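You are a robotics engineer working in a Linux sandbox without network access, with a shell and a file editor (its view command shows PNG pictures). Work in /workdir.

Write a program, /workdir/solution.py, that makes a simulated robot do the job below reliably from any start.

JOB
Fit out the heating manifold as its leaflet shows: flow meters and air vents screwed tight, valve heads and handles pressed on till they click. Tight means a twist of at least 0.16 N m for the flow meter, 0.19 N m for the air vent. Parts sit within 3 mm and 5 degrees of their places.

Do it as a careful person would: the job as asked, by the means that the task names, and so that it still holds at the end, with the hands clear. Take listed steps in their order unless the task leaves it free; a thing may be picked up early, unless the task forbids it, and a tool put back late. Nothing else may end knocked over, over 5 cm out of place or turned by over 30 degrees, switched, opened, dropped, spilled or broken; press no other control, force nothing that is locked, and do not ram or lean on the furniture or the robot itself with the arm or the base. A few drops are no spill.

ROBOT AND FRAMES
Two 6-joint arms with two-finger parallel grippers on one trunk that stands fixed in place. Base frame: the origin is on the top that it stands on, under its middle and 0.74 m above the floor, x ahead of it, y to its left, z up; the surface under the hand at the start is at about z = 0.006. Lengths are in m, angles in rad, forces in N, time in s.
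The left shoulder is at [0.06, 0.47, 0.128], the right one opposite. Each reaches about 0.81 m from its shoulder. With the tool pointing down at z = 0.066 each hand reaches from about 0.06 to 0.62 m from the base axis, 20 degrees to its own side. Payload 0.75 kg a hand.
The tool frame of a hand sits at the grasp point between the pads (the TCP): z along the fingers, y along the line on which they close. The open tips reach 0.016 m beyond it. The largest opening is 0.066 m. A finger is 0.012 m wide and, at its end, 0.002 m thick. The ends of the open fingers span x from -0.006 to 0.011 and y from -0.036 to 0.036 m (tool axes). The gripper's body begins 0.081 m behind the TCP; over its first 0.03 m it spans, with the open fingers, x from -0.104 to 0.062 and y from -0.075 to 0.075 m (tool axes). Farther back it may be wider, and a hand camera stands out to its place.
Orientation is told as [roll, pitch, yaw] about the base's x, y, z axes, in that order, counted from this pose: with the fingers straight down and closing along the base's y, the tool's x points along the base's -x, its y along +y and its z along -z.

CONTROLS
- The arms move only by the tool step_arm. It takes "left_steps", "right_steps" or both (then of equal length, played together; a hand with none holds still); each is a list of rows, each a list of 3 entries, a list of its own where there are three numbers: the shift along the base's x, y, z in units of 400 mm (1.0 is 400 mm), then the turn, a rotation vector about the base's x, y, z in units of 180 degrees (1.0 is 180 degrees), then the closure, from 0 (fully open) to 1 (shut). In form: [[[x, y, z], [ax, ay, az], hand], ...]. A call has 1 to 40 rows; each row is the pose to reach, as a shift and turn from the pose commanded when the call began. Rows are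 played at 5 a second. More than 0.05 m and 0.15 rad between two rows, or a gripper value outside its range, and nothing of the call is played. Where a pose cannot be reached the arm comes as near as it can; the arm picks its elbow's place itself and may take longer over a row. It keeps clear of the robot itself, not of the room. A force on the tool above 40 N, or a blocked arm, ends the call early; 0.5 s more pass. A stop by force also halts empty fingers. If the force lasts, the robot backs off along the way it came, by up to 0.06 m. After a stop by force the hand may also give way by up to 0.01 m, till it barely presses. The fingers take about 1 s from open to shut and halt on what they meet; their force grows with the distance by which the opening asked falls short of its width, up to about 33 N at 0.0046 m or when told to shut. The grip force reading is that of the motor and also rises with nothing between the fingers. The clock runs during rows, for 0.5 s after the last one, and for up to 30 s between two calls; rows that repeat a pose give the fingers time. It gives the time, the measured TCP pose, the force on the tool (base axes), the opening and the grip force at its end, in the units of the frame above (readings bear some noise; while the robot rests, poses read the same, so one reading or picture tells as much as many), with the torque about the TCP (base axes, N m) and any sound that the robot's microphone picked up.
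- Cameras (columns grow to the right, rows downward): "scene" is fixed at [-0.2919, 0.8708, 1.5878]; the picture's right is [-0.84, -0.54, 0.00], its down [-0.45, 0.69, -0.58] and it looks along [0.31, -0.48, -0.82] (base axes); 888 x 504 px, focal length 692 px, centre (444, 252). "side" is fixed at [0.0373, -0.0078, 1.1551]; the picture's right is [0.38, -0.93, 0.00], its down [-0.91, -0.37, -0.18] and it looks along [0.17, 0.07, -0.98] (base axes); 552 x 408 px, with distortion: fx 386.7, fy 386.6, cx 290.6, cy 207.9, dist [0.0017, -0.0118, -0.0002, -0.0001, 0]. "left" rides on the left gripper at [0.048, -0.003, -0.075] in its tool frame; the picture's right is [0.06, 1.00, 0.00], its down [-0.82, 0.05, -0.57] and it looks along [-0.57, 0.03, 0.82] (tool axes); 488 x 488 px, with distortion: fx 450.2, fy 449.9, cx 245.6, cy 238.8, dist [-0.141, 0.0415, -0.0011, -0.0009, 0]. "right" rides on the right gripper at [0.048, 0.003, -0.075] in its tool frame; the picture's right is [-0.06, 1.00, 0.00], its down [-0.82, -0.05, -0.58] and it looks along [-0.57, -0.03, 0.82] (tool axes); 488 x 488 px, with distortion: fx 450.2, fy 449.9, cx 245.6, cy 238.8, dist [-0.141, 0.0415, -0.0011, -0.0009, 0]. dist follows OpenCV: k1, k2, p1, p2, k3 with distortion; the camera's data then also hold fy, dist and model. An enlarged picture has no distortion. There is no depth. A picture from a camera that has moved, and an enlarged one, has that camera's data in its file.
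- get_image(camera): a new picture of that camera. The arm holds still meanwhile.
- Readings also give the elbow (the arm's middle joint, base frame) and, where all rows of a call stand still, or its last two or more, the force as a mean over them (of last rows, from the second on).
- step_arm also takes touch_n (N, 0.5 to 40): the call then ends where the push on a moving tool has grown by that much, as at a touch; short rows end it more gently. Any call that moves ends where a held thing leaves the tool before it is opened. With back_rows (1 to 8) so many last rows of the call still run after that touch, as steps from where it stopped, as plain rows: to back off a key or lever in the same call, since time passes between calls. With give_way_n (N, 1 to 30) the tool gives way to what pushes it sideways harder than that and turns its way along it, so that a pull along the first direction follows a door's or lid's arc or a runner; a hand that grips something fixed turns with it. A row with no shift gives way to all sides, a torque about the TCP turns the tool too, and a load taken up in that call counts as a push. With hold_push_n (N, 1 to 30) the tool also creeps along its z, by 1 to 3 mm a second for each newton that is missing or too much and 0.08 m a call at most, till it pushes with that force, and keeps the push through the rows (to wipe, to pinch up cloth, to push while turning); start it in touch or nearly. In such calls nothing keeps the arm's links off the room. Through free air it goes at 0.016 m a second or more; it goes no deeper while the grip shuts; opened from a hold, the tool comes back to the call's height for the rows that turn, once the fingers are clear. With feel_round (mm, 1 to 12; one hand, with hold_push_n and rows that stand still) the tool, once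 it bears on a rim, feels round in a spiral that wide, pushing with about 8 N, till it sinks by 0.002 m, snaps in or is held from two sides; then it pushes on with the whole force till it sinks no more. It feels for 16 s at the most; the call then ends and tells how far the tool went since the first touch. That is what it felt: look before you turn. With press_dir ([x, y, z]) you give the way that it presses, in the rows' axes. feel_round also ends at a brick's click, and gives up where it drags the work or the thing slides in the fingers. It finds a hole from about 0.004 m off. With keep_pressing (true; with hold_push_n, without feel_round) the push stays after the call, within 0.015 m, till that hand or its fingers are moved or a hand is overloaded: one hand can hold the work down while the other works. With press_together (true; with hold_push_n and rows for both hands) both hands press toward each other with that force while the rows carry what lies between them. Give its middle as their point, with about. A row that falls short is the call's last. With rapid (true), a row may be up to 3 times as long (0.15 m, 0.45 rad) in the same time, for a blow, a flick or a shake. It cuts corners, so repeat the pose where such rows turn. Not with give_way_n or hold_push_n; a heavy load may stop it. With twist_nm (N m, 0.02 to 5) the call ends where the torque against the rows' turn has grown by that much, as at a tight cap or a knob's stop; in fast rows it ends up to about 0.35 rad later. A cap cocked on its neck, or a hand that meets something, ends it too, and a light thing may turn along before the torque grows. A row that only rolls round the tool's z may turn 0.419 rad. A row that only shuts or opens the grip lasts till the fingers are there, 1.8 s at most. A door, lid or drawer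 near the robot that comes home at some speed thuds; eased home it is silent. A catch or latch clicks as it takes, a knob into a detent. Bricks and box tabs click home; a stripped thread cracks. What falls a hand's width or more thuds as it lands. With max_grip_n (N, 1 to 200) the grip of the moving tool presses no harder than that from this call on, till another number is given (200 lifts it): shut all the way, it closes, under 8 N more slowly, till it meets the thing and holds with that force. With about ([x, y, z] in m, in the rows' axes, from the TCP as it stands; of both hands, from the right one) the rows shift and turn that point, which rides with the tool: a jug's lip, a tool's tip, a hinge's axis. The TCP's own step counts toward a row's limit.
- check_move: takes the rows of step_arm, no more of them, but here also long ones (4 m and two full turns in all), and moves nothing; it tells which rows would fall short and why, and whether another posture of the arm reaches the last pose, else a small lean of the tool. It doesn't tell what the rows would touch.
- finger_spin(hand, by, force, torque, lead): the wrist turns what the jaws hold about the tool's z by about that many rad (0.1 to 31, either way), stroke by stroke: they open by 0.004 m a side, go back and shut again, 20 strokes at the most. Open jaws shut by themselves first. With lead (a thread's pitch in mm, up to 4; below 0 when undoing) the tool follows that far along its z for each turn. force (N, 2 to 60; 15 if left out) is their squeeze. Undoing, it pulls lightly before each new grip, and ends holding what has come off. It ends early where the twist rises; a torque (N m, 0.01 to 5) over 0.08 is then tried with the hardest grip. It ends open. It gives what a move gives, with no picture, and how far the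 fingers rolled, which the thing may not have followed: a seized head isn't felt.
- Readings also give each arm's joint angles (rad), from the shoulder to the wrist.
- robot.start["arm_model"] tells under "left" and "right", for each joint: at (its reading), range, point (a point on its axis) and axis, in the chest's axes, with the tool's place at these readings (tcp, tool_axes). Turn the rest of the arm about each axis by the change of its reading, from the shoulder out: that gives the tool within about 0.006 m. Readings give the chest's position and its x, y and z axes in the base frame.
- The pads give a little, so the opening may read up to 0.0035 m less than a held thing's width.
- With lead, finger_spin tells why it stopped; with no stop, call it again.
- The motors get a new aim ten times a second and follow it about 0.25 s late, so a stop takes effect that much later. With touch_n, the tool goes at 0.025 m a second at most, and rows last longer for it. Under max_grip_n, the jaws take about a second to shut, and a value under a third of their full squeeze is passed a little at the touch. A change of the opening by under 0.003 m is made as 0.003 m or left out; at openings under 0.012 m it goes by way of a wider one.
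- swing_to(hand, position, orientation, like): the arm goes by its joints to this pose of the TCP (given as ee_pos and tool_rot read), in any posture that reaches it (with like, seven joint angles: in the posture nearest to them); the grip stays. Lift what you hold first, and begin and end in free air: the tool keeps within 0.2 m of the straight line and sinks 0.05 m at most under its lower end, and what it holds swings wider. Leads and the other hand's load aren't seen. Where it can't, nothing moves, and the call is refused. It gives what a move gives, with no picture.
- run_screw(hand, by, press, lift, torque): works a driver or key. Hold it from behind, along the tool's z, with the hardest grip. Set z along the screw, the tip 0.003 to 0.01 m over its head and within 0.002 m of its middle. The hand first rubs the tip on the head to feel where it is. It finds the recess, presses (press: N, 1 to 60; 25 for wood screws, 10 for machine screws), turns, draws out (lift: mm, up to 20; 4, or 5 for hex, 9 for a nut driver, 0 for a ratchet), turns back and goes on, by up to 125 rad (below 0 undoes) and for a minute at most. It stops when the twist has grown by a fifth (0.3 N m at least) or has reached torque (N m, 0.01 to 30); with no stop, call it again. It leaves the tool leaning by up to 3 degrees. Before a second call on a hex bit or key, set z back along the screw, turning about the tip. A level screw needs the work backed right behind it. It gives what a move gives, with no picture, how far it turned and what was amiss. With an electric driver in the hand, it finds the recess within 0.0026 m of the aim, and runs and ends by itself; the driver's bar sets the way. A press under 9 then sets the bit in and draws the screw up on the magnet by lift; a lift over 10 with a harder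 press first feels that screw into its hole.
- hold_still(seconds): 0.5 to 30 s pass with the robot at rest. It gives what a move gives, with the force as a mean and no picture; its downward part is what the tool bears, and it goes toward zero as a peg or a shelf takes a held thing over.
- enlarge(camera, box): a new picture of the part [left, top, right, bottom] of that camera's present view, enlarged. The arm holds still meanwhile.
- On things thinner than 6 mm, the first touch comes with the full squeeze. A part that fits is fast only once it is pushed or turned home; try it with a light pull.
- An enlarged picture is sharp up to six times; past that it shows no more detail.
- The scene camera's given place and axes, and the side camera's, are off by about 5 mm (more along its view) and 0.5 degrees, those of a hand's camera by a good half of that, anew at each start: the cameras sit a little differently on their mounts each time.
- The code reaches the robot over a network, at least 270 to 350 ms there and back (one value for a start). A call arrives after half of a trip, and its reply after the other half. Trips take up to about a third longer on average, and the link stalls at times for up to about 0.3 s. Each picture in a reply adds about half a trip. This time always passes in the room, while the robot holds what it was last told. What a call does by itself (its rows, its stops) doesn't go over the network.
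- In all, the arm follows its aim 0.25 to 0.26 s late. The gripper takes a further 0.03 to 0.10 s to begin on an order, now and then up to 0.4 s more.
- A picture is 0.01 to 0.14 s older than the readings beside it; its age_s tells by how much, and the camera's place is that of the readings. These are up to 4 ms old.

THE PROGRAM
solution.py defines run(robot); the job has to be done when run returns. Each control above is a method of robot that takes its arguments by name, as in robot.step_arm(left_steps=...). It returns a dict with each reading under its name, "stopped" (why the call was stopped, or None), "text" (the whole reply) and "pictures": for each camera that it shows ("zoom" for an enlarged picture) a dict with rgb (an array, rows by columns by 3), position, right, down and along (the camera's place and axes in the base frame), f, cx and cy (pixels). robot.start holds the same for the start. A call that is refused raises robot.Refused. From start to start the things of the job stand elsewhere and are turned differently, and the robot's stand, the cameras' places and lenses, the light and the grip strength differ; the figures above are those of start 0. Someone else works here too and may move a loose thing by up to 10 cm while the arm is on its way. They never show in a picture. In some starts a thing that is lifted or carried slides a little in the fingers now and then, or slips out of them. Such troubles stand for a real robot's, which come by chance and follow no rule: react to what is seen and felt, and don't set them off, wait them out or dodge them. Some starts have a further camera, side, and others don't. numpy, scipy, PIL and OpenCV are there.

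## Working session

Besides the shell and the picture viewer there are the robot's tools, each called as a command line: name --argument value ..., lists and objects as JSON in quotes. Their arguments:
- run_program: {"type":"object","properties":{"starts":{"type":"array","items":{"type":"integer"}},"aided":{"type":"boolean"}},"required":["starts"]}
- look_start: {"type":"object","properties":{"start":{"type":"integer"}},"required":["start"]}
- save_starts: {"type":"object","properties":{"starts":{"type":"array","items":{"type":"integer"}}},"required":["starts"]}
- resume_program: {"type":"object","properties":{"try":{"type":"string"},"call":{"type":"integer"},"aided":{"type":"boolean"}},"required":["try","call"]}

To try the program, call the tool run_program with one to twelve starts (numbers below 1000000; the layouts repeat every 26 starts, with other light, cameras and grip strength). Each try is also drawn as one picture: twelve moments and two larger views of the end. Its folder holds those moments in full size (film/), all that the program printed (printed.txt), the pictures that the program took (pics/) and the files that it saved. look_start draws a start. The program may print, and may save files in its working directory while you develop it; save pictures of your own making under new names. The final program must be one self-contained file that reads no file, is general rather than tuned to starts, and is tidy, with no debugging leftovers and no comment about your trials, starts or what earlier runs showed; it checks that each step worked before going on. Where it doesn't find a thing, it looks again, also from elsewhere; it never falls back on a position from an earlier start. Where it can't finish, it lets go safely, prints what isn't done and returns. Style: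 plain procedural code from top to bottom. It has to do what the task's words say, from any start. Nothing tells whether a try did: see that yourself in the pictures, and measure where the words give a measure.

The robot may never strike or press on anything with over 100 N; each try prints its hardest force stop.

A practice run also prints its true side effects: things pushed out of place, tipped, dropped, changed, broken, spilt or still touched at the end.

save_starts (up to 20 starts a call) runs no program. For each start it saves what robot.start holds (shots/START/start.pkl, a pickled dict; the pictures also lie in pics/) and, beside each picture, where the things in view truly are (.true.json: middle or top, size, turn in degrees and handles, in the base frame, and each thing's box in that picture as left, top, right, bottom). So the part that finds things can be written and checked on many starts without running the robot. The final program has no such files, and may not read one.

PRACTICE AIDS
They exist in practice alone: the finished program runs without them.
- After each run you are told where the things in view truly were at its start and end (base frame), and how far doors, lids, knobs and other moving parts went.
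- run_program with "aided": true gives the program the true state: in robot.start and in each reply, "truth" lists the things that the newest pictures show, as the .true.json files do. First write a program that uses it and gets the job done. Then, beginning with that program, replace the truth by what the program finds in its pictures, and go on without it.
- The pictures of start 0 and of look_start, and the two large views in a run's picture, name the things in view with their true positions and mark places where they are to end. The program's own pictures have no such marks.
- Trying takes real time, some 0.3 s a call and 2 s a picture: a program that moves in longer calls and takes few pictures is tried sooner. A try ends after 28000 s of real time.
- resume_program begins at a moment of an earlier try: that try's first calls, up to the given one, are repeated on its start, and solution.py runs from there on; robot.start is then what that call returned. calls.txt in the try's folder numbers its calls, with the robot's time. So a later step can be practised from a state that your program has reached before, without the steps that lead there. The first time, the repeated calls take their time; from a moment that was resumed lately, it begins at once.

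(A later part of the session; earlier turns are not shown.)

```bash
cd /workdir && cat src/h_parts.py src/i_survey.py
```

```text
# ---------------------------------------------------------------- making out the parts

# Mean and spread of log(red / green), log(blue / green) and log(green), each against the bench's.
TINTS = {"bench": ((0, 0, -0.1), (0.05, 0.06, 0.22)), "shadow": ((0, -0.03, -0.6), (0.07, 0.1, 0.35)),
         "wood": ((0.27, -0.3, 0.1), (0.08, 0.13, 0.5)), "brass": ((0.3, -0.95, -0.1), (0.12, 0.35, 0.5)),
         "red": ((1.1, -0.05, -0.7), (0.35, 0.15, 0.5)), "blue": ((-0.55, 0.55, -0.3), (0.25, 0.2, 0.4)),
         "white": ((0.03, 0.02, 0.5), (0.06, 0.08, 0.22)), "grey": ((0.02, 0.06, 0.25), (0.06, 0.08, 0.22)),
         "dark": ((0, 0, -0.9), (0.15, 0.2, 0.4)), "clear": ((0.05, 0.05, 0.1), (0.1, 0.1, 0.25))}
KEY_TINT = {"flow meter": "red", "air vent": "brass", "valve head": "white", "red handle": "red", "blue handle": "blue"}
SURE = 0.55  # the share of a part's outline that has to lie on edges for its pose to be trusted
LYING_HEIGHT = {"flow meter": 0.013, "air vent": 0.0165, "valve head": 0.02, "red handle": 0.008, "blue handle": 0.008}


def spot_leaflet():
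    """The leaflet's pose: where its white face stands out most from what lies round it."""
    up, t = unit(LEAFLET_SLOPE), np.linspace(0.02, 0.98, 24)[:, None]
    sides = [((t - 0.5) * 0.42 * Y, up), (t * LEAFLET_SLOPE / 2 - 0.21 * Y, Y), (t * LEAFLET_SLOPE / 2 + 0.21 * Y, -Y)]
    best = np.array([0.15, 0.03, 0])
    for step, counts in ((0.008, (12, 16, 3)), (0.002, (4, 4, 4))):
        tries = best + step * np.array(list(product(*(range(-n, n + 1) for n in counts)))) * [1, 1, 4]
        poses, score = frame(about(2, tries[:, 2]), tries * [1, 1, 0]), 0
        for view, sign in product(S.views, (1, -1)):
            points = np.vstack([edge + sign * (0.002 + step / 2) * inward for edge, inward in sides])
            pixels = project(view, points @ np.swapaxes(poses[:, :3, :3], 1, 2) + poses[:, None, :3, 3])
            white = np.where(is_free(view, pixels), sample(view.tone.min(2), pixels), np.nan)
            if sign < 0:
                score = score + np.nansum(np.clip(inside - white, -0.1, 0.1), 1)
            inside = white
        best = tries[score.argmax()]
    return poses[score.argmax()]


def weigh_tints(view):
    """Add to the view, at half size, the odds of each pixel's showing each of the parts' tints."""
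    cells, eye = S.cells[S.cells[:, 2] < 0.02] * [1, 1, 0], view.pose[:3, 3]
    rgb = cv2.resize(view.rgb.astype(np.float32), None, fx=0.5, fy=0.5, interpolation=cv2.INTER_AREA) + 6
    pixels = project(view, cells)
    pixels = pixels[is_free(view, pixels) & ~hidden(fixtures(), eye, cells)]
    samples = S.arms[view.hand].bench_tints
    if len(pixels) > 12:
        samples.append(np.log(np.median(sample(rgb, pixels[None] / 2)[0], 0)))
    bench = np.median(samples, 0) if samples else np.log([125, 123, 115])
    bench += samples[-1][1] - bench[1] if len(pixels) > 12 else 0
    r, g, b = np.moveaxis(np.log(rgb) - bench, -1, 0)
    tint = np.dstack([r - g, b - g, g]).astype(np.float32)
    chance = {name: (1 + (((tint - np.float32(mean)) / np.float32(spread)) ** 2).sum(2) / 8) ** -5.5 / np.prod(spread)
              for name, (mean, spread) in TINTS.items()}
    ground = 0.5 * chance["bench"] + 0.2 * chance["shadow"] + 0.3 * chance["wood"] + 0.1
    view.open = (view.free & ~paint(view, [corners_of(s) for s in fixtures()[2:] if s.half], 2))[::2, ::2]
    view.odds = np.array([np.clip(np.log((chance[name] + 0.1) / ground), -2, 3) * view.open
                          for name in TINTS], np.float16)


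def drawn(view, solids):
    """Sample pixels (at half size) that the solids cover, the tint meant for each, and the area each stands for."""
    eye, corners = view.pose[:3, 3], np.vstack([corners_of(s) for s in solids])
    depth = (corners.mean(0) - eye) @ view.pose[:3, 2]
    stride = max(round(0.002 * view.f / max(depth, 0.05) / 2), 1)
    extent = np.clip(project(view, corners) / 2, 0, np.array(view.open.shape[::-1]) - 1).astype(int)
    pixels = np.stack(np.meshgrid(*map(np.arange, extent.min(0), extent.max(0), (stride, stride))), -1).reshape(-1, 2)
    entries = np.array([ray_entry(s, eye, rays_through(view, 2 * pixels + 0.5)) for s in solids])
    hit = np.isfinite(entries).any(0)
    tints = np.array([list(TINTS).index(s.colour) for s in solids])[entries.argmin(0)]
    return pixels[hit], tints[hit], (2 * stride * depth / view.f) ** 2


def likeness(view, kind, pose):
    """The odds summed over the area (cm2) where the part would show, and that area."""
    pixels, tints, area = drawn(view, placed(SHAPES[kind], pose))
    u, v = pixels.T
    return np.array([view.odds[tints, v, u].sum(dtype=float), view.open[v, u].sum()]) * area * 1e4


def ground_under(point):
    return max([0.0] + [2 * s.half for s in MANIFOLD[:2] if distance_to(s, point * [1, 1, 0]) < 0.001])


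def resting_poses(kind, point, leans):
    """The ways in which the part may rest with its middle over point and its axis at these angles to the bench."""
    corners, poses = np.vstack([corners_of(s) for s in SHAPES[kind]]), []
    for lean in leans:
        tilted = turn((np.pi / 2 + lean) * X)
        middle = (*point[:2], ground_under(point) - (corners @ tilted.T)[:, 2].min())
        count = 24 if abs(lean) < 1.5 or is_handle(kind) else 1
        poses += [frame(turn(yaw * Z) @ tilted, middle) for yaw in np.arange(count) * 2 * np.pi / count]
    return poses


def slide_tints(view, kind, pose, span=0.03):
    """Slide the part, keeping its height, to where the tints suit it best; gives that pose."""
    pixels, tints, _ = drawn(view, placed(SHAPES[kind], pose))
    reach = span * view.f / length(pose[:3, 3] - view.pose[:3, 3]) / 2
    steps = np.unique(np.round(np.linspace(-reach, reach, 15)).astype(int))
    moves = np.array(list(product(steps, steps)))
    u, v = np.moveaxis(np.clip(pixels + moves[:, None], 0, np.array(view.open.shape[::-1]) - 1), -1, 0)
    odds = view.odds[tints, v, u].sum(1, dtype=float)
    middle = drop_onto(view, project(view, pose[:3, 3]) + 2 * moves[odds.argmax()], pose[2, 3])
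    return frame(pose[:3, :3], middle)


def blobs(view, tint):
    """Where patches of this tint lie that no known part accounts for, and their areas (cm2)."""
    known = paint(view, [corners_of(s) for s in part_solids()], 5)[::2, ::2]
    odds = view.odds[list(TINTS).index(tint)]
    mask = cv2.morphologyEx(((odds > 1.5) & ~known).astype(np.uint8), cv2.MORPH_OPEN, np.ones((3, 3)))
    _, _, stats, middles = cv2.connectedComponentsWithStats(mask)
    points = drop_onto(view, 2 * middles[1:] + 0.5, 0.018)
    areas = stats[1:, 4] * (2 * (points - view.pose[:3, 3]) @ view.pose[:3, 2] / view.f) ** 2 * 1e4
    return [(point, area) for point, area in zip(points, areas)
            if 1.2 < area < 60 and length(S.cells - point).min() < 0.03]


def views_of(point, views, most=4):
    """The views that show the point best."""
    def worth(view):
        ring = project(view, point + 0.025 * np.vstack([np.eye(3), -np.eye(3), np.zeros(3)]))
        u, v = np.clip(ring / 2, 0, np.array(view.open.shape[::-1]) - 1).astype(int).T
        return view.open[v, u].mean() ** 2 / length(point - view.pose[:3, 3])
    return [view for view in sorted(views, key=worth)[::-1][:most] if worth(view) > 0.4]


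def fit_part(kind, pose, views, reaches=(6, 4, 3, 2)):
    """Fit a part's pose to the views; adds how well its tints suit them, and its merit among fits and among kinds."""
    propped = 0.15 < abs(pose[2, 2]) < 0.97
    height, lean = (0.006, 0.12) if propped and len(views) > 1 else (0.0015, 0.04)
    doubt = (0.006, 0.006, height, lean, lean, 0.15)
    fit = fit_outline(views, SHAPES[kind], pose, doubt, reaches, 0.002, fixtures())
    odds, area = sum(likeness(view, kind, fit.pose) for view in views)
    fit.kind, fit.odds, fit.area = kind, odds / (area + 1), area
    fit.merit = fit.share * fit.count ** 0.3 * (2 + fit.odds) * (0.9 if propped else 1)
    fit.cover, fit.sure = odds / len(views) * fit.share, fit.share > SURE and (len(views) > 1 or not propped)
    return fit


def refit_part(kind, pose, views):
    """The best fit of a part that lies somewhere near this pose, either way round."""
    starts, shifts = [pose], 1.3 * np.array(list(product(STEPS, STEPS, [0])))
    for yaw in (0, np.pi):
        turned = shift(pose[:3, 3]) @ frame(about(2, yaw + np.linspace(-0.3, 0.3, 9))) @ frame(pose[:3, :3])
        starts += likely_poses(views[0], SHAPES[kind], turned, shifts, fixtures(), 7 - 3 * (yaw > 0))
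    fits = [fit_part(kind, start, views, CLOSE_REACHES) for start in starts]
    return max(fits, key=lambda fit: fit.merit * (1 if angle_between(fit.pose[:3, 2], pose[:3, 2]) < 1 else 0.95))


def identify(point, tint, views):
    """The part that best accounts for a patch of tint at point: lying or standing, else propped on something."""
    views, found = views_of(point, views), []
    for leans in [(0, -np.pi / 2, np.pi / 2), (-0.35, 0.35), (-0.7, 0.7), (-1.05, 1.05)][:2 * len(views)]:
        fits = []
        for kind in (kind for kind in SHAPES if KEY_TINT[kind] == tint):
            poses = [slide_tints(views[0], kind, pose) for pose in resting_poses(kind, point, leans)]
            poses.sort(key=lambda pose: -sum(likeness(view, kind, pose)[0] for view in views))
            fits += [fit_part(kind, pose, views) for pose in poses[:5]]
        best = max(fits, key=lambda fit: fit.cover)
        found.append(refit_part(best.kind, best.pose, views))
        if found[-1].share > SURE + 0.05:
            break
    return max(found, key=lambda fit: fit.merit, default=None)


def convincing(fit):
    return (fit.share > (0.35 if fit.odds > 0.8 else 0.55) and fit.odds > -0.3
            and fit.area > (4 if is_handle(fit.kind) else 8))


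def strike_off(part):
    S.parts = [other for other in S.parts if other is not part]


def notice(views):
    """Add the loose parts that these new views show for the first time."""
    for view in S.views:
        if not hasattr(view, "odds"):
            weigh_tints(view)
    seeds = [(area / length(point - view.pose[:3, 3]), tint, point)
             for view in views for tint in set(KEY_TINT.values()) for point, area in blobs(view, tint)]
    tried = []
    for _, tint, point in sorted(seeds, key=lambda seed: -seed[0]):
        if (all(distance_to(s, point) > 0.012 for s in part_solids())
                and all(t != tint or length(p - point) > 0.015 for t, p in tried)):
            tried.append((tint, point))
            fit = identify(point, tint, S.views)
            if fit and convincing(fit) and all(length(p.pose[:3, 3] - fit.pose[:3, 3]) > 0.018 for p in S.parts):
                note('found', fit.kind, np.round(fit.pose[:3, 3] * 1000), np.round(fit.pose[:3, 2], 2), round(fit.odds, 2), round(fit.share, 2), round(fit.area))
                S.parts.append(Record(kind=fit.kind, pose=fit.pose, sure=fit.sure, failures=0))


# ---------------------------------------------------------------- looking over the bench

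def bench_cells():
    """Points at a part's height all over the bench where a part may lie."""
    cells = np.array(list(product(np.arange(-0.34, 0.27, 0.02), np.arange(-0.44, 0.53, 0.02), [0.0])))
    cells[:, 2] = 0.018 + np.max([2 * s.half * (distance_to(s, cells) < 0.001) for s in MANIFOLD[:2]], 0)
    return cells[np.min([distance_to(s, cells) for s in fixtures()], 0) > 0.008]


def cells_shown(pose, cells, solids):
    """Which cells a hand's camera at this pose shows well, clear of its open fingers."""
    local = (cells - pose[:3, 3]) @ pose[:3, :3]
    u, v = np.abs(local[:, 0] / local[:, 2]), local[:, 1] / local[:, 2]
    shown = ((local[:, 2] > 0.1) & (length(local) < 0.52) & (np.abs(v) < 0.47)
             & ((u < 0.2 + 0.25 * np.maximum(v, 0)) | (v < -0.36) & (u < 0.45))
             & (unit(pose[:3, 3] - cells)[:, 2] > 0.7))
    shown[shown] = ~hidden(solids, pose[:3, 3], cells[shown])
    return shown


def survey_stations(hand, cells):
    """Postures high over the bench, and the cells that each shows."""
    poses = []
    for heading, reach, tilt, twist in product(SIDE[hand] * np.linspace(-0.1, 1.28, 9), (0.2, 0.29, 0.38, 0.46),
                                               (-0.45, -0.1, 0.3), (-2.8, -1.5, 0, 1.5, 2.8)):
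        wrist = shoulder(hand) + reach * turn(heading * Z) @ X + (0.43 - 0.3 * reach) * Z
        poses.append(pointing(wrist, heading, tilt) @ spin(twist * Z) @ shift(HAND * Z))
    joints = solve_linkage(hand, np.array(poses), 1)
    joints = joints[reachable(joints) & (joints[:, 2] > 0.6) & (clearance(hand, joints, OPEN, obstacles()) > 0.04)]
    solids = [s for s in obstacles() if max(s.radius, s.half) > 0.02]
    return joints, np.array([cells_shown(pose, cells, solids) for pose in tool_at(hand, joints) @ S.arms[hand].mount])


def look_from(hand, joints):
    """Go there and look; gives the view, or None."""
    if not arrive(hand, joints, OPEN):
        return None
    S.views.append(look(hand))
    return S.views[-1]


def empty_seats(kind):
    return [seat for seat in S.seats if seat.kind == kind and seat.state == "empty"]


def all_found():
    return all(sum(part.kind == kind for part in S.parts) >= len(empty_seats(kind)) for kind in HOMES)


def survey():
    """Look over the bench, first where it has been seen least, till all loose parts are accounted for."""
    solids = obstacles()
    seen = sum((cells_shown(view.pose, S.cells, solids) for view in S.views), np.zeros(len(S.cells)))
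    for hand, least in zip(HANDS[::-1] * 3, (25, 25, 4, 4, 1, 1)):
        if all_found():
            break
        joints, shown = survey_stations(hand, S.cells)
        own = np.where(carry(S.manifold, S.cells)[:, 1] * SIDE[hand] < 0.03, 1, 0.3)
        for _ in range(10):
            gain = shown @ (0.25 ** seen * own) / (1 + 0.1 * np.abs(joints - joints_now(hand)).max(1))
            best = gain.argmax()
            if gain[best] < least or all_found():
                break
            view = look_from(hand, joints[best])
            if view:
                notice([view])
                seen += shown[best]
            shown[best] = False


def stations_for(hand, target, distances, margin=0.025):
    """Postures from which the hand's camera sees target, the directions from target to it, and how clear it sees."""
    stations = product(distances, np.arange(-np.pi, np.pi, np.pi / 12), (-0.6, -0.3, 0, 0.3))
    joints = joints_for(hand, np.array([viewpoint(hand, target, *station) for station in stations]))
    joints = joints[reachable(joints) & (joints[:, 2] > 0.55) & (joints[:, 4] > 0.5)]
    joints = joints[clearance(hand, joints, OPEN, obstacles()) > margin]
    eyes, solids = (tool_at(hand, joints) @ S.arms[hand].mount)[:, :3, 3], fixtures()
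    round_about = target + 0.018 * np.array([X, -X, Y, -Y, Z])
    sight = np.array([1 - hidden(solids, eye, round_about).mean() for eye in eyes])
    return joints, unit(eyes - target), sight


def look_near(place):
    """Look closely at a place from up to three sides, till nothing is missing and the parts there are made out well."""
    def unsure_here(part):
        return not part.sure and length(part.pose[:2, 3] - place[:2]) < 0.08

    def worth(hand, joints, direction, sight):
        far = np.abs(joints - joints_now(hand)).max()
        return 2 * sight + direction[2] - 0.1 * far - sum(direction @ other for other in taken)

    S.views, taken, target = [], [], np.append(place[:2], 0.02)
    options = [(hand, *option) for hand in HANDS for option in zip(*stations_for(hand, target, (0.26, 0.32)))]
    while options and len(taken) < 3 and (not all_found() or any(map(unsure_here, S.parts))):
        hand, joints, direction, _ = max(options, key=lambda option: worth(*option))
        taken.append(direction)
        if look_from(hand, joints):
            S.parts = [part for part in S.parts if not unsure_here(part)]
            notice(S.views)
    for part in filter(unsure_here, S.parts):
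        part.sure = True


def find_parts():
    """Account for all loose parts: look where one was last seen, then everywhere, and again at those seen badly."""
    if not all_found() and S.last_seen is not None:
        look_near(S.last_seen)
    survey()
    for _ in range(12):
        unsure = [part for part in S.parts if not part.sure]
        if not unsure:
            break
        note('unsure', unsure[0].kind, np.round(unsure[0].pose[:3, 3] * 1000))
        look_near(unsure[0].pose[:3, 3])
        survey()


def get_bearings():
    """Find the manifold, gauge both arms on it, and find the leaflet; gives whether all that worked."""
    for hand in HANDS:
        swing(hand, PARK)
    S.manifold = spot_manifold()
    if S.manifold is None:
        return False
    S.leaflet = shift((0.09, 0.03, 0))  # as near as it can stand, till it has been seen
    for hand in HANDS:
        S.arms[hand].base = invert(S.manifold)
    for hand in HANDS:
        if not calibrate(hand):
            return False
        joints, directions, _ = stations_for(hand, np.array([0.07, 0.03 - 0.2 * SIDE[hand], 0.09]), (0.25, 0.3), 0.04)
        if len(joints):
            look_from(hand, joints[(directions @ unit(np.array([-0.6, 0, 0.8]))).argmax()])
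    S.manifold[:3, 3] = np.mean([invert(S.arms[hand].base)[:3, 3] for hand in HANDS], 0)
    S.leaflet = spot_leaflet()
    note('leaflet', S.leaflet[:2, 3], turn_of(S.leaflet)[2])
    S.cells = bench_cells()
    return True
```

```bash
cd /workdir && cat src/d_vision.py src/b_models.py; sed -n 1,111p src/c_arms.py
```

```text
# ---------------------------------------------------------------- pictures

CLOSE_REACHES = (7, 5, 3, 2, 2)  # pixels, from round to round of a fit
STEPS = np.arange(-0.015, 0.0151, 0.001)


def camera_pose(picture):
    return frame(np.column_stack([picture["right"], picture["down"], picture["along"]]), picture["position"])


def project(view, points):
    local = (points - view.pose[:3, 3]) @ view.pose[:3, :3]
    return local[..., :2] / np.maximum(local[..., 2:], 1e-3) * view.f + view.centre


def rays_through(view, pixels):
    return np.insert((pixels - view.centre) / view.f, 2, 1, -1) @ view.pose[:3, :3].T


def drop_onto(view, pixels, height):
    """The points at this height that the pixels show."""
    rays, eye = rays_through(view, pixels), view.pose[:3, 3]
    return eye + rays * (height - eye[2]) / np.minimum(rays[..., 2:], -1e-3)


def paint(view, clouds, grow):
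    """A mask of the picture that the convex hulls of these point clouds cover."""
    mask = np.zeros(view.free.shape, np.uint8)
    for cloud in clouds:
        depth = (cloud - view.pose[:3, 3]) @ view.pose[:3, 2] - 0.012
        front, back = cloud[depth > 0], cloud[depth <= 0]
        part = (depth[depth > 0, None] / (depth[depth > 0, None] - depth[depth <= 0]))[..., None]
        cloud = np.vstack([front, (front[:, None] + part * (back - front[:, None])).reshape(-1, 3)])
        if len(cloud):
            cv2.fillConvexPoly(mask, cv2.convexHull(project(view, cloud).round().astype(np.int32)), 1)
    return cv2.dilate(mask, cv2.getStructuringElement(cv2.MORPH_ELLIPSE, (2 * grow + 1,) * 2)) > 0


def make_view(picture, pose):
    """A picture freed of its distortion, with the place of its camera."""
    rgb, f, margin = picture["rgb"], picture["f"], 20 * ("dist" in picture)
    centre = np.array([picture["cx"], picture["cy"]]) - 0.5
    lens = np.array([[f, 0, centre[0]], [0, picture.get("fy", f), centre[1]], [0, 0, 1]])
    centre = centre + margin
    size = np.array(rgb.shape[1::-1])
    u, v = cv2.initUndistortRectifyMap(lens, np.array(picture.get("dist", np.zeros(5))), None,
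                                       np.array([[f, 0, centre[0]], [0, f, centre[1]], [0, 0, 1]]),
                                       tuple(size + 2 * margin), cv2.CV_32FC1)
    rgb = cv2.remap(rgb, u, v, cv2.INTER_CUBIC, borderMode=cv2.BORDER_REPLICATE)
    return Record(rgb=rgb, tone=cv2.GaussianBlur(np.sqrt(rgb.astype(np.float32) / 255 + 0.02), (0, 0), 0.8),
                  f=f, centre=centre, pose=pose, free=(u > 2) & (v > 2) & (u < size[0] - 3) & (v < size[1] - 3))


def hand_view(hand, picture, opening):
    arm, joints = S.arms[hand], joints_now(hand)
    tool = tool_at(hand, joints)
    view = make_view(picture, tool @ arm.mount)
    view.hand, view.joints, view.tool, view.whole = hand, joints, tool, view.free
    fingers = [carry(tool, finger) for finger in finger_points(opening)]
    view.free = view.whole & ~paint(view, fingers, int(arm.doubt * view.f / 0.1))
    return view


def is_free(view, pixels):
    size = np.array(view.free.shape[::-1])
    u, v = np.moveaxis(np.clip(pixels.round(), 0, size - 1).astype(int), -1, 0)
    return view.free[v, u]


def seen_outline(view, solids, blockers, step):
    """The visible points of the solids' outline, their pixels and their normals in the picture."""
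    eye = view.pose[:3, 3]
    points, tangents = outline(solids, eye, step)
    pixels = project(view, points)
    keep = is_free(view, pixels) & (points[:, 2] > 0.0005)
    keep[keep] = ~hidden(solids + blockers, eye, points[keep])
    along = unit(project(view, points + 1e-4 * tangents) - pixels)
    return points[keep], pixels[keep], along[keep, ::-1] * [-1, 1]


def sample(image, pixels):
    return cv2.remap(image, pixels.astype(np.float32), None, cv2.INTER_LINEAR, borderMode=cv2.BORDER_REPLICATE)


def nearest_edges(view, pixels, normals, reach):
    """For each pixel, how far along its normal the likeliest edge lies, and whether there is one."""
    t = np.arange(-reach - 1, reach + 1.01, 0.5)
    across = pixels[:, None] + t[:, None] * normals[:, None]
    tone = sum(sample(view.tone, across + a * normals[:, None, ::-1] * [1, -1]) for a in (-1.5, 0, 1.5)) / 3
    slope = length(tone[:, 2:] - tone[:, :-2])
    before, here, after = slope[:, :-2], slope[:, 1:-1], slope[:, 2:]
    merit = ((here >= after) & (here > before)) * np.sqrt(here) * np.exp(-0.85 * (t[2:-2] / reach) ** 2)
    best = (np.arange(len(pixels)), merit.argmax(1))
    before, here, after = before[best], here[best], after[best]
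    offset = t[2:-2][best[1]] + 0.25 * (before - after) / np.minimum(before - 2 * here + after, -1e-6)
    return offset, (here > 0.02) & (merit[best] > 0)


def nudged(pose, change, axes):
    return frame(turn(axes @ change[3:]) @ pose[:3, :3], pose[:3, 3] + axes @ change[:3])


def fit_outline(views, solids, start, doubt, reaches, step, blockers=(), axes=np.eye(3)):
    """Pull the solids' pose onto the edges in the views.

    doubt: by how much start may be off, in shifts along and turns about the axes.
    Gives the pose, the share of the outline that lies on edges, its length, and how sure the fit is.
    """
    change, prior = np.zeros(6), np.diag(np.array(doubt, float) ** -2)
    fit = Record(pose=start, share=0.0, count=0, sureness=prior)
    for reach in reaches:
        rows, offsets, found = [], [], []
        for view in views:
            points, pixels, normals = seen_outline(view, placed(solids, fit.pose), list(blockers), step)
            if len(points):
                depth = (points - view.pose[:3, 3]) @ view.pose[:3, 2]
                pull = np.column_stack([normals * view.f, -(normals * (pixels - view.centre)).sum(1)])
                pull = pull @ view.pose[:3, :3].T / depth[:, None]
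                rows.append(np.hstack([pull @ axes, np.cross(points - fit.pose[:3, 3], pull) @ axes]))
                offset, good = nearest_edges(view, pixels, normals, reach)
                offsets.append(offset)
                found.append(good)
        if sum(map(len, rows)) < 10:
            return Record(pose=start, share=0.0, count=0, sureness=prior)
        rows, offsets, found = np.vstack(rows), np.hstack(offsets), np.hstack(found)
        scale, move = max(reach / 4, 0.5), np.zeros(6)
        for _ in range(8):
            weight = found / (1 + ((rows @ move - offsets) / scale) ** 2) ** 2 / (3 * scale) ** 2
            sureness = rows.T @ (rows * weight[:, None]) + prior
            move = np.linalg.solve(sureness, rows.T @ (weight * offsets) - prior @ change)
        change += move
        fit = Record(pose=nudged(start, change, axes), count=len(rows), sureness=sureness,
                     share=np.mean(found & (np.abs(rows @ move - offsets) < 2 * scale)))
    return fit


def edge_maps(view, shrink):
    """How much each pixel of the shrunk picture looks like an edge, for eight directions."""
    tone = cv2.resize(view.tone, None, fx=1 / shrink, fy=1 / shrink, interpolation=cv2.INTER_AREA)
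    gx, gy = cv2.Sobel(tone, cv2.CV_32F, 1, 0) / 8, cv2.Sobel(tone, cv2.CV_32F, 0, 1) / 8
    xx, xy, yy = (gx * gx).sum(2), (gx * gy).sum(2), (gy * gy).sum(2)
    strength, direction = 1 - 0.02 / (np.sqrt(xx + yy) + 0.02), np.arctan2(2 * xy, xx - yy) / 2
    free = cv2.resize(view.free.astype(np.float32), tone.shape[1::-1], interpolation=cv2.INTER_AREA) > 0.99
    maps = [cv2.dilate(strength * np.cos(direction - i * np.pi / 8) ** 16, np.ones((3, 3))) for i in range(8)]
    return np.array([(cv2.GaussianBlur(m, (0, 0), 0.8) - cv2.blur(m, (15, 15))) * free for m in maps])


def direction_bins(normals):
    return np.round(np.arctan2(normals[:, 1], normals[:, 0]) / np.pi * 8).astype(int) % 8


def likely_poses(view, solids, poses, shifts, blockers, count):
    """Of the poses, each moved by each of the shifts, some unlike ones whose outline lies best on edges."""
    maps, scores = edge_maps(view, 2), np.zeros((len(poses), len(shifts)))
    for i, pose in enumerate(poses):
        points, _, normals = seen_outline(view, placed(solids, pose), blockers, 0.002)
        pixels = np.clip(project(view, points + shifts[:, None]) / 2 + 0.25, 0, len(maps[0]) - 1)
        u, v = np.moveaxis(pixels.astype(int), -1, 0)
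        scores[i] = maps[direction_bins(normals), v, u].sum(1) / (len(points) + 30) ** 0.7
    chosen = []
    for _ in range(count):
        i, j = np.unravel_index(scores.argmax(), scores.shape)
        chosen.append(shift(shifts[j]) @ poses[i])
        alike = length(turn_of(poses @ invert(poses[i]))) < 0.1
        scores[np.ix_(alike, length(shifts - shifts[j]) < 0.0025)] = -np.inf
    return chosen


def slide_outline(view, solids, poses, span, step, blockers=(), shrink=2):
    """Slide the outline for each pose over the picture by up to span (rad); gives scores and the best poses."""
    n = int(span * view.f / shrink)
    maps, results = np.pad(edge_maps(view, shrink), ((0, 0), (n + 1, n + 1), (n + 1, n + 1))), []
    for pose in poses:
        _, pixels, normals = seen_outline(view, placed(solids, pose), list(blockers), step)
        if len(pixels) < 10:
            continue
        bins = direction_bins(normals)
        weights = (np.bincount(bins, minlength=8) + 10.0) ** -0.5
        score = np.zeros((2 * n + 1, 2 * n + 1), np.float32)
        for (u, v), i in zip(np.round((pixels + 0.5) / shrink + 0.5).astype(int), bins):
            score += weights[i] * maps[i, v:v + 2 * n + 1, u:u + 2 * n + 1]
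        v, u = np.unravel_index(score.argmax(), score.shape)
        old, new = unit(rays_through(view, pixels.mean(0) + np.array([[0, 0], [u - n, v - n]]) * shrink))
        results.append((score.max(), spin(np.cross(old, new), view.pose[:3, 3]) @ pose))
    return sorted(results, key=lambda r: -r[0])


# ---------------------------------------------------------------- the manifold and its parts

FLOW, RETURN = np.array([0.045, 0, 0.108]), np.array([-0.045, 0, 0.074])  # middle of each bar's top
PORTS_Y, VENT_Y, STEM_Y = (-0.075, -0.025, 0.025, 0.075), -0.135, 0.1354
BOARD_TOP, RACK_TOP = 0.012, 0.028
METER_HOLES = [np.array([x, y, RACK_TOP]) for x in (-0.08, -0.02) for y in (-0.235, -0.295)]
VENT_HOLES = [np.array([0.042, y, RACK_TOP]) for y in (-0.235, -0.295)]


def manifold_solids():
    solids = [box((-0.075, 0.075), (-0.165, 0.175), (0, BOARD_TOP), "wood"),
              box((-0.108, 0.07), (-0.323, -0.207), (0, RACK_TOP), "wood")]
    solids += [rod(p, p, 0.0097) for p in METER_HOLES] + [rod(p, p, 0.0067) for p in VENT_HOLES]
    for top, colour in ((FLOW, "red"), (RETURN, "blue")):
        across = (-0.0169, 0.0169)
        bar = [box(across, (-0.155, 0.1075), (-0.033, 0), "brass"),
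               box((-0.0170, -0.0169), (0.044, 0.0985), (-0.025, -0.0087), colour),
               box(across, (0.094, 0.106), (BOARD_TOP - top[2], -0.033)),
               box(across, (-0.111, -0.099), (BOARD_TOP - top[2], -0.033)),
               rod(VENT_Y * Y, VENT_Y * Y, 0.008),
               box((-0.0035, 0.0035), (STEM_Y - 0.005, STEM_Y + 0.005), (0.005, 0.015)),
               rod((0, STEM_Y, 0.001), (0, STEM_Y, 0.005), 0.01),
               rod((0, 0.1075, -0.0165), (0, 0.165, -0.0165), 0.0175, None, False),
               rod((0, 0.165, -0.0165), (0, 0.181, -0.0165), 0.011, None, False),
               rod((0, 0.181, -0.0165), (0, 0.188, -0.0165), 0.0124, colour)]
        bar += [rod((0, y, -0.051), (0, y, -0.033), 0.01, colour, False) for y in PORTS_Y]
        solids += placed(bar, shift(top))
    spigot = lathe((0, 0.0055, 0.016, None, False), (0.0055, 0.0163, 0.014), (0.0163, 0.0205, 0.0018))
    for y in PORTS_Y:
        solids += [rod(FLOW + y * Y, FLOW + y * Y, 0.0095)] + placed(spigot, shift(RETURN + y * Y))
    return solids


def handle_solids(colour):
    wing = [(0.0093, -0.0088), (0.0246, -0.0056), (0.0281, -0.0015), (0.0276, 0.0113), (0.0224, 0.013),
            (0.0093, 0.0037)]
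    wings = [prism(wing, 0.003, spin(a * Z) @ spin(np.pi / 2 * X), colour) for a in (0, np.pi)]
    return [box((-0.0093, 0.0093), (-0.0078, 0.0078), (-0.013, 0.004), colour),
            rod(0.004 * Z, 0.0052 * Z, 0.0036, "grey")] + wings


MANIFOLD = manifold_solids()
SHAPES = {
    "flow meter": lathe((-0.0385, -0.0234, 0.0039, "dark"), (-0.0234, -0.015, 0.009, "brass"),
                        (-0.015, -0.0114, 0.013, "brass"), (-0.0114, 0.0053, 0.01315, "red"),
                        (0.0053, 0.0377, 0.007, "clear"), (0.0377, 0.039, 0.0055, "clear", False)),
    "air vent": lathe((-0.033, -0.024, 0.0068, "brass"), (-0.024, -0.0175, 0.0095, "brass", False),
                      (-0.0175, -0.015, 0.014, "brass", False), (-0.015, 0.0173, 0.016, "brass"),
                      (0.0173, 0.0238, 0.017, "brass"), (0.0238, 0.0251, 0.0158, "brass"),
                      (0.0251, 0.033, 0.0044, "dark")),
    "valve head": lathe((-0.0275, -0.0115, 0.0198, "grey"), (-0.0275, -0.0275, 0.0152, "grey"),
                        (-0.0115, 0.0221, 0.020, "white"), (0.0221, 0.025, 0.0165, "white", False),
                        (0.025, 0.0275, 0.008, "blue")),
    "red handle": handle_solids("red"),
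    "blue handle": handle_solids("blue"),
}
# Where the middle of each part sits when it is home, in the leaflet's order.
HOMES = {
    "flow meter": [shift(FLOW + y * Y + 0.015 * Z) for y in PORTS_Y],
    "air vent": [shift(top + VENT_Y * Y + 0.024 * Z) for top in (FLOW, RETURN)],
    "valve head": [shift(RETURN + y * Y + 0.0335 * Z) for y in PORTS_Y],
    "red handle": [shift(FLOW + STEM_Y * Y + 0.018 * Z) @ spin(np.pi / 2 * Z)],
    "blue handle": [shift(RETURN + STEM_Y * Y + 0.018 * Z) @ spin(np.pi / 2 * Z)],
}


def is_handle(kind):
    return kind.endswith("handle")


# ---------------------------------------------------------------- the arms

SIDE = {"left": -1.0, "right": 1.0}
UPPER_ARM, UPPER_BEND, FOREARM, HAND = np.hypot(0.3, 0.05955), np.arctan2(0.05955, 0.3), 0.3, 0.1997
JOINT_LOW = np.array([-1.0, -1.3, 0.34, -2.95, -1.75, -2.95])
JOINT_HIGH = np.array([1.31, 1.17, 2.65, 2.95, 2.12, 2.95])
JOINT_ROOM = np.array([0.06, 0.08, 0.36, 0.25, 0.12, 0.25])  # how far from these it is best to keep
FRICTION = np.array([4.7, 11.7, 7.5, 1.5, 1.5, 6.0]) * 1e-3  # by how much each joint trails its aim
STIFFNESS = np.array([230, 230, 230, 60, 60, 6])  # N m / rad
DOWN = np.diag([-1.0, 1, -1])
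OPEN = 0.066
PAD_X = 0.002  # the pads' middle in the tool frame
# A finger's cross-sections in the tool frame: z, x from, x to, inner face, outer face (from its pad).
FINGER = np.array([(0.016, -0.004, 0.0095, 0, 0.002), (0.0, -0.009, 0.013, 0.0, 0.009),
                   (-0.03, -0.0205, 0.0195, 0.002, 0.022), (-0.053, -0.028, 0.028, 0.005, 0.028),
                   (-0.075, -0.028, 0.028, 0.006, 0.028)])
# Balls (x, y, z, radius) that cover the gripper's body, cameras and wrist.
PALM = np.array([(x, y, -0.09, 0.015) for x in (-0.008, 0.019) for y in np.linspace(-0.063, 0.063, 7)]
                + [(x, y, z, 0.018) for x, z in ((-0.065, -0.128), (-0.098, -0.113)) for y in (-0.012, 0.012)]
                + [(0.052, 0, -0.083, 0.016), (-0.008, 0, -0.118, 0.036), (-0.003, 0, -0.16, 0.033),
                   (0, 0, -0.2, 0.04)])


def about(axis, angles):
    """Rotation matrices about one coordinate axis."""
    i, j = (axis + 1) % 3, (axis + 2) % 3
    rot = np.zeros(np.shape(angles) + (3, 3))
    rot[..., axis, axis], rot[..., i, i], rot[..., j, j] = 1, np.cos(angles), np.cos(angles)
    rot[..., j, i], rot[..., i, j] = np.sin(angles), -np.sin(angles)
    return rot


def shoulder(hand):
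    return np.array([0.06, -0.47 * SIDE[hand], 0.128])


def linkage(hand, joints):
    """Tool pose and elbow in the robot's own frame, for one or many sets of joint angles."""
    q, side = np.moveaxis(joints, -1, 0), SIDE[hand]
    heading = about(2, side * q[0])
    elbow = shoulder(hand) + (heading @ about(1, q[1] + UPPER_BEND))[..., 2] * UPPER_ARM
    forearm = heading @ about(1, q[1] + q[2])
    rot = forearm @ about(2, side * q[3]) @ about(1, q[4]) @ about(2, side * q[5])
    return frame(rot, elbow + forearm[..., 2] * FOREARM + rot[..., 2] * HAND), elbow


def solve_linkage(hand, poses, bend):
    """Joint angles for poses in the robot's own frame, the wrist bent down (+1) or up (-1)."""
    rot, side = poses[..., :3, :3], SIDE[hand]
    wrist = poses[..., :3, 3] - rot[..., 2] * HAND - shoulder(hand)
    heading = np.arctan2(wrist[..., 1], wrist[..., 0])
    fold = np.arccos(np.clip((length(wrist) ** 2 - UPPER_ARM ** 2 - FOREARM ** 2) / (2 * UPPER_ARM * FOREARM), -1, 1))
    lean = (np.arctan2(length(wrist[..., :2]), wrist[..., 2])
            - np.arctan2(FOREARM * np.sin(fold), UPPER_ARM + FOREARM * np.cos(fold)))
    n = np.swapaxes(about(2, heading) @ about(1, lean + fold), -1, -2) @ rot
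    return np.stack([side * heading, lean - UPPER_BEND, fold + UPPER_BEND,
                     side * np.arctan2(bend * n[..., 1, 2], bend * n[..., 0, 2]),
                     bend * np.arccos(np.clip(n[..., 2, 2], -1, 1)),
                     side * np.arctan2(bend * n[..., 2, 1], -bend * n[..., 2, 0])], -1)


def tool_at(hand, joints):
    """Where the tool truly is when the joints read like this."""
    arm = S.arms[hand]
    return arm.base @ linkage(hand, joints + arm.offsets)[0]


def joints_for(hand, poses, bend=1):
    arm = S.arms[hand]
    return solve_linkage(hand, invert(arm.base) @ poses, bend) - arm.offsets


def reachable(joints):
    """Within the joints' ranges, and neither elbow nor wrist straight."""
    return ((joints > JOINT_LOW) & (joints < JOINT_HIGH)).all(-1) & (np.abs(joints[..., 4]) > 0.28)


def read_pose(hand, reply):
    return frame(Rotation.from_euler("xyz", reply[hand + "_tool_rot"]).as_matrix() @ DOWN, reply[hand + "_ee_pos"])


def bend_now(hand):
    return 1 if S.last[hand + "_joint angles"][5] > 0 else -1


def joints_now(hand):
    return solve_linkage(hand, read_pose(hand, S.last), bend_now(hand))


def grip_width(hand):
    return S.last[hand + "_grip_width"]


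def tool_now(hand):
    return tool_at(hand, joints_now(hand))


def sag(hand, joints):
    """By how much gravity leaves the joints past their aim."""
    pose = linkage(hand, joints)[0]
    reach = length((pose[..., :3, 3] - 0.11 * pose[..., :3, 2] - shoulder(hand))[..., :2])
    return 0.04 * reach[..., None] * np.eye(6)[1] + 0.010 * np.eye(6)[2]


def finger_points(opening, count=11):
    z = np.linspace(FINGER[0, 0], FINGER[-1, 0], count)
    x0, x1, inner, outer = (np.interp(-z, -FINGER[:, 0], FINGER[:, k]) for k in range(1, 5))
    return np.array([np.column_stack([x0 + t * (x1 - x0), side * (opening / 2 + face), z])
                     for side in (-1, 1) for t in (0, 0.5, 1) for face in (inner, outer)]).reshape(2, -1, 3)
```

```bash
cd /workdir && cat src/g_calib.py src/x_dev.py build.py dev/sum.py; sed -n 1,40p src/a_geometry.py; ls; ls runs 2>/dev/null | tail -20
```

```text
# ---------------------------------------------------------------- finding the manifold, gauging the arms

PARK = np.array([-0.3, -0.45, 1.6, 0, 1.7, -0.3])


def wake(robot):
    """Set out what is known at the start."""
    S.robot, S.last, S.arms, S.views, S.manifold = robot, robot.start, {}, [], None
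    S.parts, S.heard, S.known_merits = [], [], {}  # the loose parts; the sounds since a part last went to its seat
    S.last_seen, S.blocked = None, []  # where a missing part was last seen; where something unseen was felt
    S.seats = [Record(kind=kind, pose=pose, state="empty", turned=0.0) for kind in HOMES for pose in HOMES[kind]]
    for hand in HANDS:
        mount = invert(read_pose(hand, robot.start)) @ camera_pose(robot.start["pictures"][hand])
        S.arms[hand] = Record(
            base=np.eye(4), offsets=np.zeros(6), mount=mount, told_mount=mount,  # where the arm and its camera are
            sightings=[], errors=np.zeros(18), doubt=0.005,  # what it has been gauged from, and how well
            way=np.zeros(6), trim=np.zeros(6),  # how each joint last moved; the correction to its aim
            barred=[],  # tool poses beyond which the robot would not go
            closure=0.0, held=None, bench_tints=[])


def manifold_fits(picture):
    """Fits of the manifold, in the robot's frame, to the picture of a fixed camera."""
    view, fits = make_view(picture, camera_pose(picture)), []
    guesses = [frame(turn(yaw * Z), (x, y, 0))
               for x, y, yaw in product((0.28, 0.38), np.arange(-0.2, 0.31, 0.1), np.arange(-0.15, 0.16, 0.05))]
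    for _, pose in slide_outline(view, MANIFOLD, guesses, 0.07 / view.pose[2, 3], 0.01, shrink=1)[:4]:
        start = frame(turn(turn_of(pose)[2] * Z), drop_onto(view, project(view, pose[:3, 3]), 0))
        fits.append(fit_outline([view], MANIFOLD, start, [0.02, 0.02, 1e-4, 0.01, 0.01, 0.05], (3, 2, 2), 0.006))
    return fits


def spot_manifold():
    """The manifold's rough pose in the robot's frame, from the fixed camera that shows it best, or None."""
    best, first = Record(pose=None, share=0.35), S.robot.start["pictures"]
    for fresh, camera in product((True, False), ("scene", "side")):
        if camera in first and best.share < 0.6:
            picture = (call("get_image", camera=camera)["pictures"] if fresh else first)[camera]
            best = max([best] + manifold_fits(picture), key=lambda fit: fit.share)
    return best.pose


def arm_with(hand, errors):
    """Base, joint offsets and camera mount that go with a set of errors."""
    arm = S.arms[hand]
    return (invert(S.manifold) @ shift(errors[:3]) @ spin(errors[3:6], shoulder(hand)), errors[6:12],
            nudged(arm.told_mount, errors[12:], np.eye(3)))


def gauge(hand):
    """Fit the arm's errors to all of its sightings of the manifold."""
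    arm = S.arms[hand]
    joints, seen, weights = map(np.array, zip(*arm.sightings))
    doubt = np.array([0.02, 0.02, 0.004, 0.004, 0.004, 0.02,  # base
                      0.002, 0.015, 0.015, 0.05, 0.05, 0.06,  # joints
                      0.003, 0.003, 0.003, 0.005, 0.005, 0.005])  # camera

    def misfit(scaled):
        base, offsets, mount = arm_with(hand, scaled * doubt)
        poses = base @ linkage(hand, joints + offsets)[0] @ mount @ seen
        return np.append(weights @ np.hstack([poses[:, :3, 3], turn_of(poses)])[..., None], scaled)

    arm.errors = least_squares(misfit, arm.errors / doubt, loss="soft_l1", f_scale=2).x * doubt
    arm.base, arm.offsets, arm.mount = arm_with(hand, arm.errors)


def sight_manifold(view):
    """Find where the manifold truly lies in this view and gauge the arm anew; gives whether it was made out."""
    arm, blockers = S.arms[view.hand], part_solids()
    view.pose = tool_at(view.hand, view.joints) @ arm.mount
    span = 0.06 if len(arm.sightings) > 2 else 0.18
    asides = [0] if arm.sightings else np.linspace(-0.05, 0.05, 5)
    guesses = [spin(angle * view.pose[:3, 2], view.pose[:3, 3]) @ shift((x, y, 0))
               for angle, x, y in product(np.linspace(-0.6 * span, 0.6 * span, 1 + round(span / 0.018)), asides, asides)]
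    starts = [pose for _, pose in slide_outline(view, MANIFOLD, guesses, span, 0.005, blockers)] or [np.eye(4)]
    fit = max((fit_outline([view], MANIFOLD, start, [0.015] * 3 + [0.04] * 3, (10, 7, 5, 3, 2, 2), 0.004, blockers)
               for start in starts[:len(asides)]), key=lambda fit: fit.share)
    note('sight', view.hand, round(fit.share, 2), fit.count, np.round(fit.pose[:3, 3] * 1000, 1), np.round(np.degrees(turn_of(fit.pose)), 2))
    if fit.share < (0.6 if arm.sightings else 0.66) or fit.count < 250:
        return False
    spread = invert(fit.sureness) * 4 + np.diag([0.0003] * 3 + [0.002] * 3) ** 2
    arm.sightings.append((view.joints, invert(view.pose) @ fit.pose, np.linalg.cholesky(invert(spread)).T))
    gauge(view.hand)
    note('gauge', np.round(arm.errors[:3] * 1000, 1), np.round(np.degrees(arm.errors[3:12]), 2), np.round(arm.errors[12:15] * 1000, 1), np.round(np.degrees(arm.errors[15:]), 2))
    return True


def viewpoint(hand, target, distance, heading, tilt):
    """The tool pose from which the hand's camera sees target in the free part of its picture."""
    pose = pointing(np.zeros(3), heading, tilt)
    camera = pose @ S.arms[hand].mount
    return shift(target - carry(camera, distance * unit(np.array([0, -0.1, 1])))) @ pose


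def calibrate(hand):
    """Look at the manifold from many sides and fit the arm's errors; gives whether that worked."""
    arm = S.arms[hand]
    foot = carry(arm.base, shoulder(hand))
    stations = product((-0.19, -0.1, 0, 0.09), (0.22, 0.3, 0.36), np.linspace(-1.8, 1.8, 9), (-0.45, -0.1, 0.25))
    poses = [viewpoint(hand, np.array([0, y, 0.06]), distance, np.arctan2(y - foot[1], -foot[0]) + heading, tilt)
             for y, distance, heading, tilt in stations]
    joints = joints_for(hand, np.array(poses))
    joints = joints[reachable(joints) & (joints[:, 4] > 0.6) & (joints[:, 2] > 0.65)]
    joints = joints[clearance(hand, joints, OPEN, obstacles(), far=0.06) > 0.055]
    chosen = [joints[length((joints - np.median(joints, 0))).argmin()]]
    while len(chosen) < 16:
        chosen.append(joints[length((joints[:, None] - chosen) * [2, 1.5, 1.5, 1.5, 1.5, 0.7]).min(1).argmax()])
    missed = []
    for batch in (chosen[:9], chosen[9:]):
        while batch and len(arm.sightings) < 9:
            nearest = int(np.argmin(np.abs(np.array(batch) - joints_now(hand)).max(1))) if arm.sightings else 0
            if arrive(hand, batch.pop(nearest), OPEN):
                S.views.append(look(hand))
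                if sight_manifold(S.views[-1]):
                    missed = [view for view in missed if not sight_manifold(view)]
                else:
                    missed.append(S.views[-1])
    arm.doubt = 0.0015
    for view in S.views:
        view.pose = tool_at(view.hand, view.joints) @ S.arms[view.hand].mount
    return len(arm.sightings) >= 6


import pickle, os, time
np.set_printoptions(precision=4, suppress=True, linewidth=220)
LOG = open('log.txt', 'a'); NCALL = [0]; NPIC = [0]; ACT = ['left']
def note(*a):
    print(f'[{NCALL[0]}]', *a, file=LOG, flush=True)
def say(*a):
    print(f'[{NCALL[0]}]', *a); note(*a)
_call = call
def call(name, **k):
    os.makedirs('states', exist_ok=True); save_state(f'states/{NCALL[0]:04d}')
    NCALL[0] += 1
    r = _call(name, **k)
    if r.get('pictures'): NPIC[0] += 1
    extra = {a: b for a, b in r.items() if a not in S.robot.start and 'joints allow' not in a and a not in ('truth', 'pictures', 'stops so far') and 'mean force' not in a and 'stopped in' not in a}
    short = {a: (len(b) if 'steps' in a else b) for a, b in k.items() if a not in ('position', 'orientation', 'like')}
    h = ACT[0] = k.get('hand') or ('left' if 'left_steps' in k else 'right' if 'right_steps' in k else ACT[0])
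    st = '' if 'left_ee_pos' not in r else f"p={np.round(tool_now(h)[:3,3]*1000,1)} F={r[h+'_wrist_force']} T={r[h+'_ft_torque']} w={r[h+'_grip_width']} ff={r[h+'_finger_force']}"
    note('  >', name, short, st, 'STOPPED ' + str(r['stopped'])[:90] if r.get('stopped') else '', extra or '', f'pic {NPIC[0]}' if r.get('pictures') else '')
    if 'truth' in r: S.truth = r['truth']
    return r
def save_state(name):
    d = {k: v for k, v in vars(S).items() if k not in ('robot', 'views', 'fixed', 'truth')}
    d['last'] = {k: x for k, x in S.last.items() if k != 'pictures'}
    pickle.dump((d, NCALL[0]), open(name + '.pkl', 'wb'))
def load_state(robot, path):
    d, NCALL[0] = pickle.load(open(path, 'rb')); vars(S).update(d); S.robot = robot; S.views = []
    S.known_merits = {}
    S.blocked = getattr(S, "blocked", [])
    for p in S.parts: p.sure = getattr(p, "sure", True)
    if not hasattr(S, 'seats'): S.heard = []; S.seats = [Record(kind=kind, pose=pose, state="empty") for kind in HOMES for pose in HOMES[kind]]
_hand_view = hand_view
def hand_view(hand, picture, opening):
    v = _hand_view(hand, picture, opening)
    os.makedirs('views', exist_ok=True)
    d = {k: x for k, x in vars(S).items() if k not in ('robot', 'last', 'arms', 'views', 'fixed', 'truth')}
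    d['arms'] = {h: Record(**{k: x for k, x in vars(a).items() if k != 'sightings'}) for h, a in S.arms.items()}
    d['last'] = {k: x for k, x in S.last.items() if k != 'pictures'}
    pickle.dump((hand, {k: (cv2.imencode('.png', x)[1] if k == 'rgb' else x) for k, x in picture.items()}, opening, d), open(f'views/{NCALL[0]:04d}.pkl', 'wb'))
    return v
def checkpoint(name=''):
    os.makedirs('states', exist_ok=True); save_state(f'states/{NCALL[0]:04d}'); note('checkpoint', name)
def keep(view, solids, tag=''):
    im = view.rgb[..., ::-1].copy()
    for u in seen_outline(view, solids, [], 0.0012)[1]: im[int(u[1] + .5), int(u[0] + .5)] = (0, 255, 0)
    e = view.free & ~(cv2.erode(view.free.astype('u1'), np.ones((3, 3))) > 0); im[e] = (255, 0, 255)
    cv2.putText(im, f'{NCALL[0]} {tag}', (4, 22), 0, 0.8, (0, 255, 255), 2); os.makedirs('spy', exist_ok=True); cv2.imwrite(f'spy/{NCALL[0]:04d}_h.jpg', im)
    return ()
_note = note
def note(*a):
    if a: _note(*a)


def off_perch(hand, seat):
    return (tool_now(hand) @ S.arms[hand].held.grip - perch_of(seat))[:3, 3]
"""build.py [exp]: concatenates src into solution.py; with a name, appends the dev harness and exp/NAME.py"""
import glob,sys,re
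core=''.join(open(f).read() for f in sorted(glob.glob('/workdir/src/[a-w]_*.py')))
if len(sys.argv)>1:
    out=core+open('/workdir/src/x_dev.py').read()+''.join(open(f'/workdir/exp/{n}.py').read() for n in sys.argv[1:])
else:
    out=''.join(l for l in core.splitlines(True) if not re.match(r'\s*(note|checkpoint)\(',l)).rstrip()+'\n'
open('/workdir/solution.py','w').write(out); compile(out,'solution.py','exec'); print(len(out.splitlines()),'lines')
"""sum.py PREFIX: what was out of the ordinary in each run"""
import sys,glob,re,collections
for f in sorted(glob.glob(f'/workdir/runs/{sys.argv[1]}*/log.txt')):
    ev=collections.defaultdict(list); tw=[]; last=None
    for l in open(f):
        n=l[1:l.find(']')]
        if 'crack' in l: ev['CRACK'].append(n)
        if 'passed its limit' in l: ev['forcestop'].append(n)
        if '  > ' in l:
            if 'out of reach' in l or 'blocked' in l: ev['blocked'].append(n)
            continue
        for k in ('lost','amiss','seat is empty','no route','jammed','tight lift','set down','spot is blocked','caught','look afresh','unsure','pinch','no longer fits','lay by anew','relax refused','loose'):
            if re.search(r'\] '+k,l) or k=='loose' and l.endswith('loose\n'): ev[k].append(n)
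        if '] twist' in l: last=l.split()[4]
        if '] SEAT' in l and ('meter' in l or 'vent' in l): tw.append(last)
    print(f.split('/')[-2],n,'twists',' '.join(t[1:4] for t in tw),'|','; '.join(k+' '+','.join(list(dict.fromkeys(v))[:7]) for k,v in ev.items()))
"""Fit out the heating manifold: flow meters, air vents, valve heads, handles.

The arms are first gauged on the manifold with their own cameras. Each part is then found by its tint and outline,
taken (and laid by for a second grip where the first does not suit its seat), set on its seat and screwed or pressed.

All places are reckoned in the manifold's frame (origin under the middle of its ports, x away from the robot,
y along the pipes toward the ball valves, z up).
"""
from itertools import product
from types import SimpleNamespace as Record

import cv2
import numpy as np
from scipy.optimize import least_squares
from scipy.spatial.transform import Rotation

HANDS = ("left", "right")
X, Y, Z = np.eye(3)
S = Record()  # what is known of the robot and the bench; filled in by run()


# ---------------------------------------------------------------- frames

def turn(vector):
    return Rotation.from_rotvec(vector).as_matrix()


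def turn_of(matrix):
    return Rotation.from_matrix(matrix[..., :3, :3]).as_rotvec()


def frame(rot=np.eye(3), pos=(0, 0, 0)):
    pose = np.zeros(np.shape(rot)[:-2] + (4, 4))
    pose[..., :3, :3], pose[..., :3, 3], pose[..., 3, 3] = rot, pos, 1
    return pose


def shift(vector):
    return frame(pos=vector)

build.py
dev
exp
pics
runs
shots
solution.py
src
start0
tmp
044_start2004
044_start2005
044_start2006
044_start2007
044_start2008
044_start2009
044_start2010
044_start2011
046_start2002
046_start2003
046_start2004
046_start2006
046_start3000
046_start3001
046_start3002
046_start3003
046_start3004
046_start3005
046_start3006
046_start3007
```

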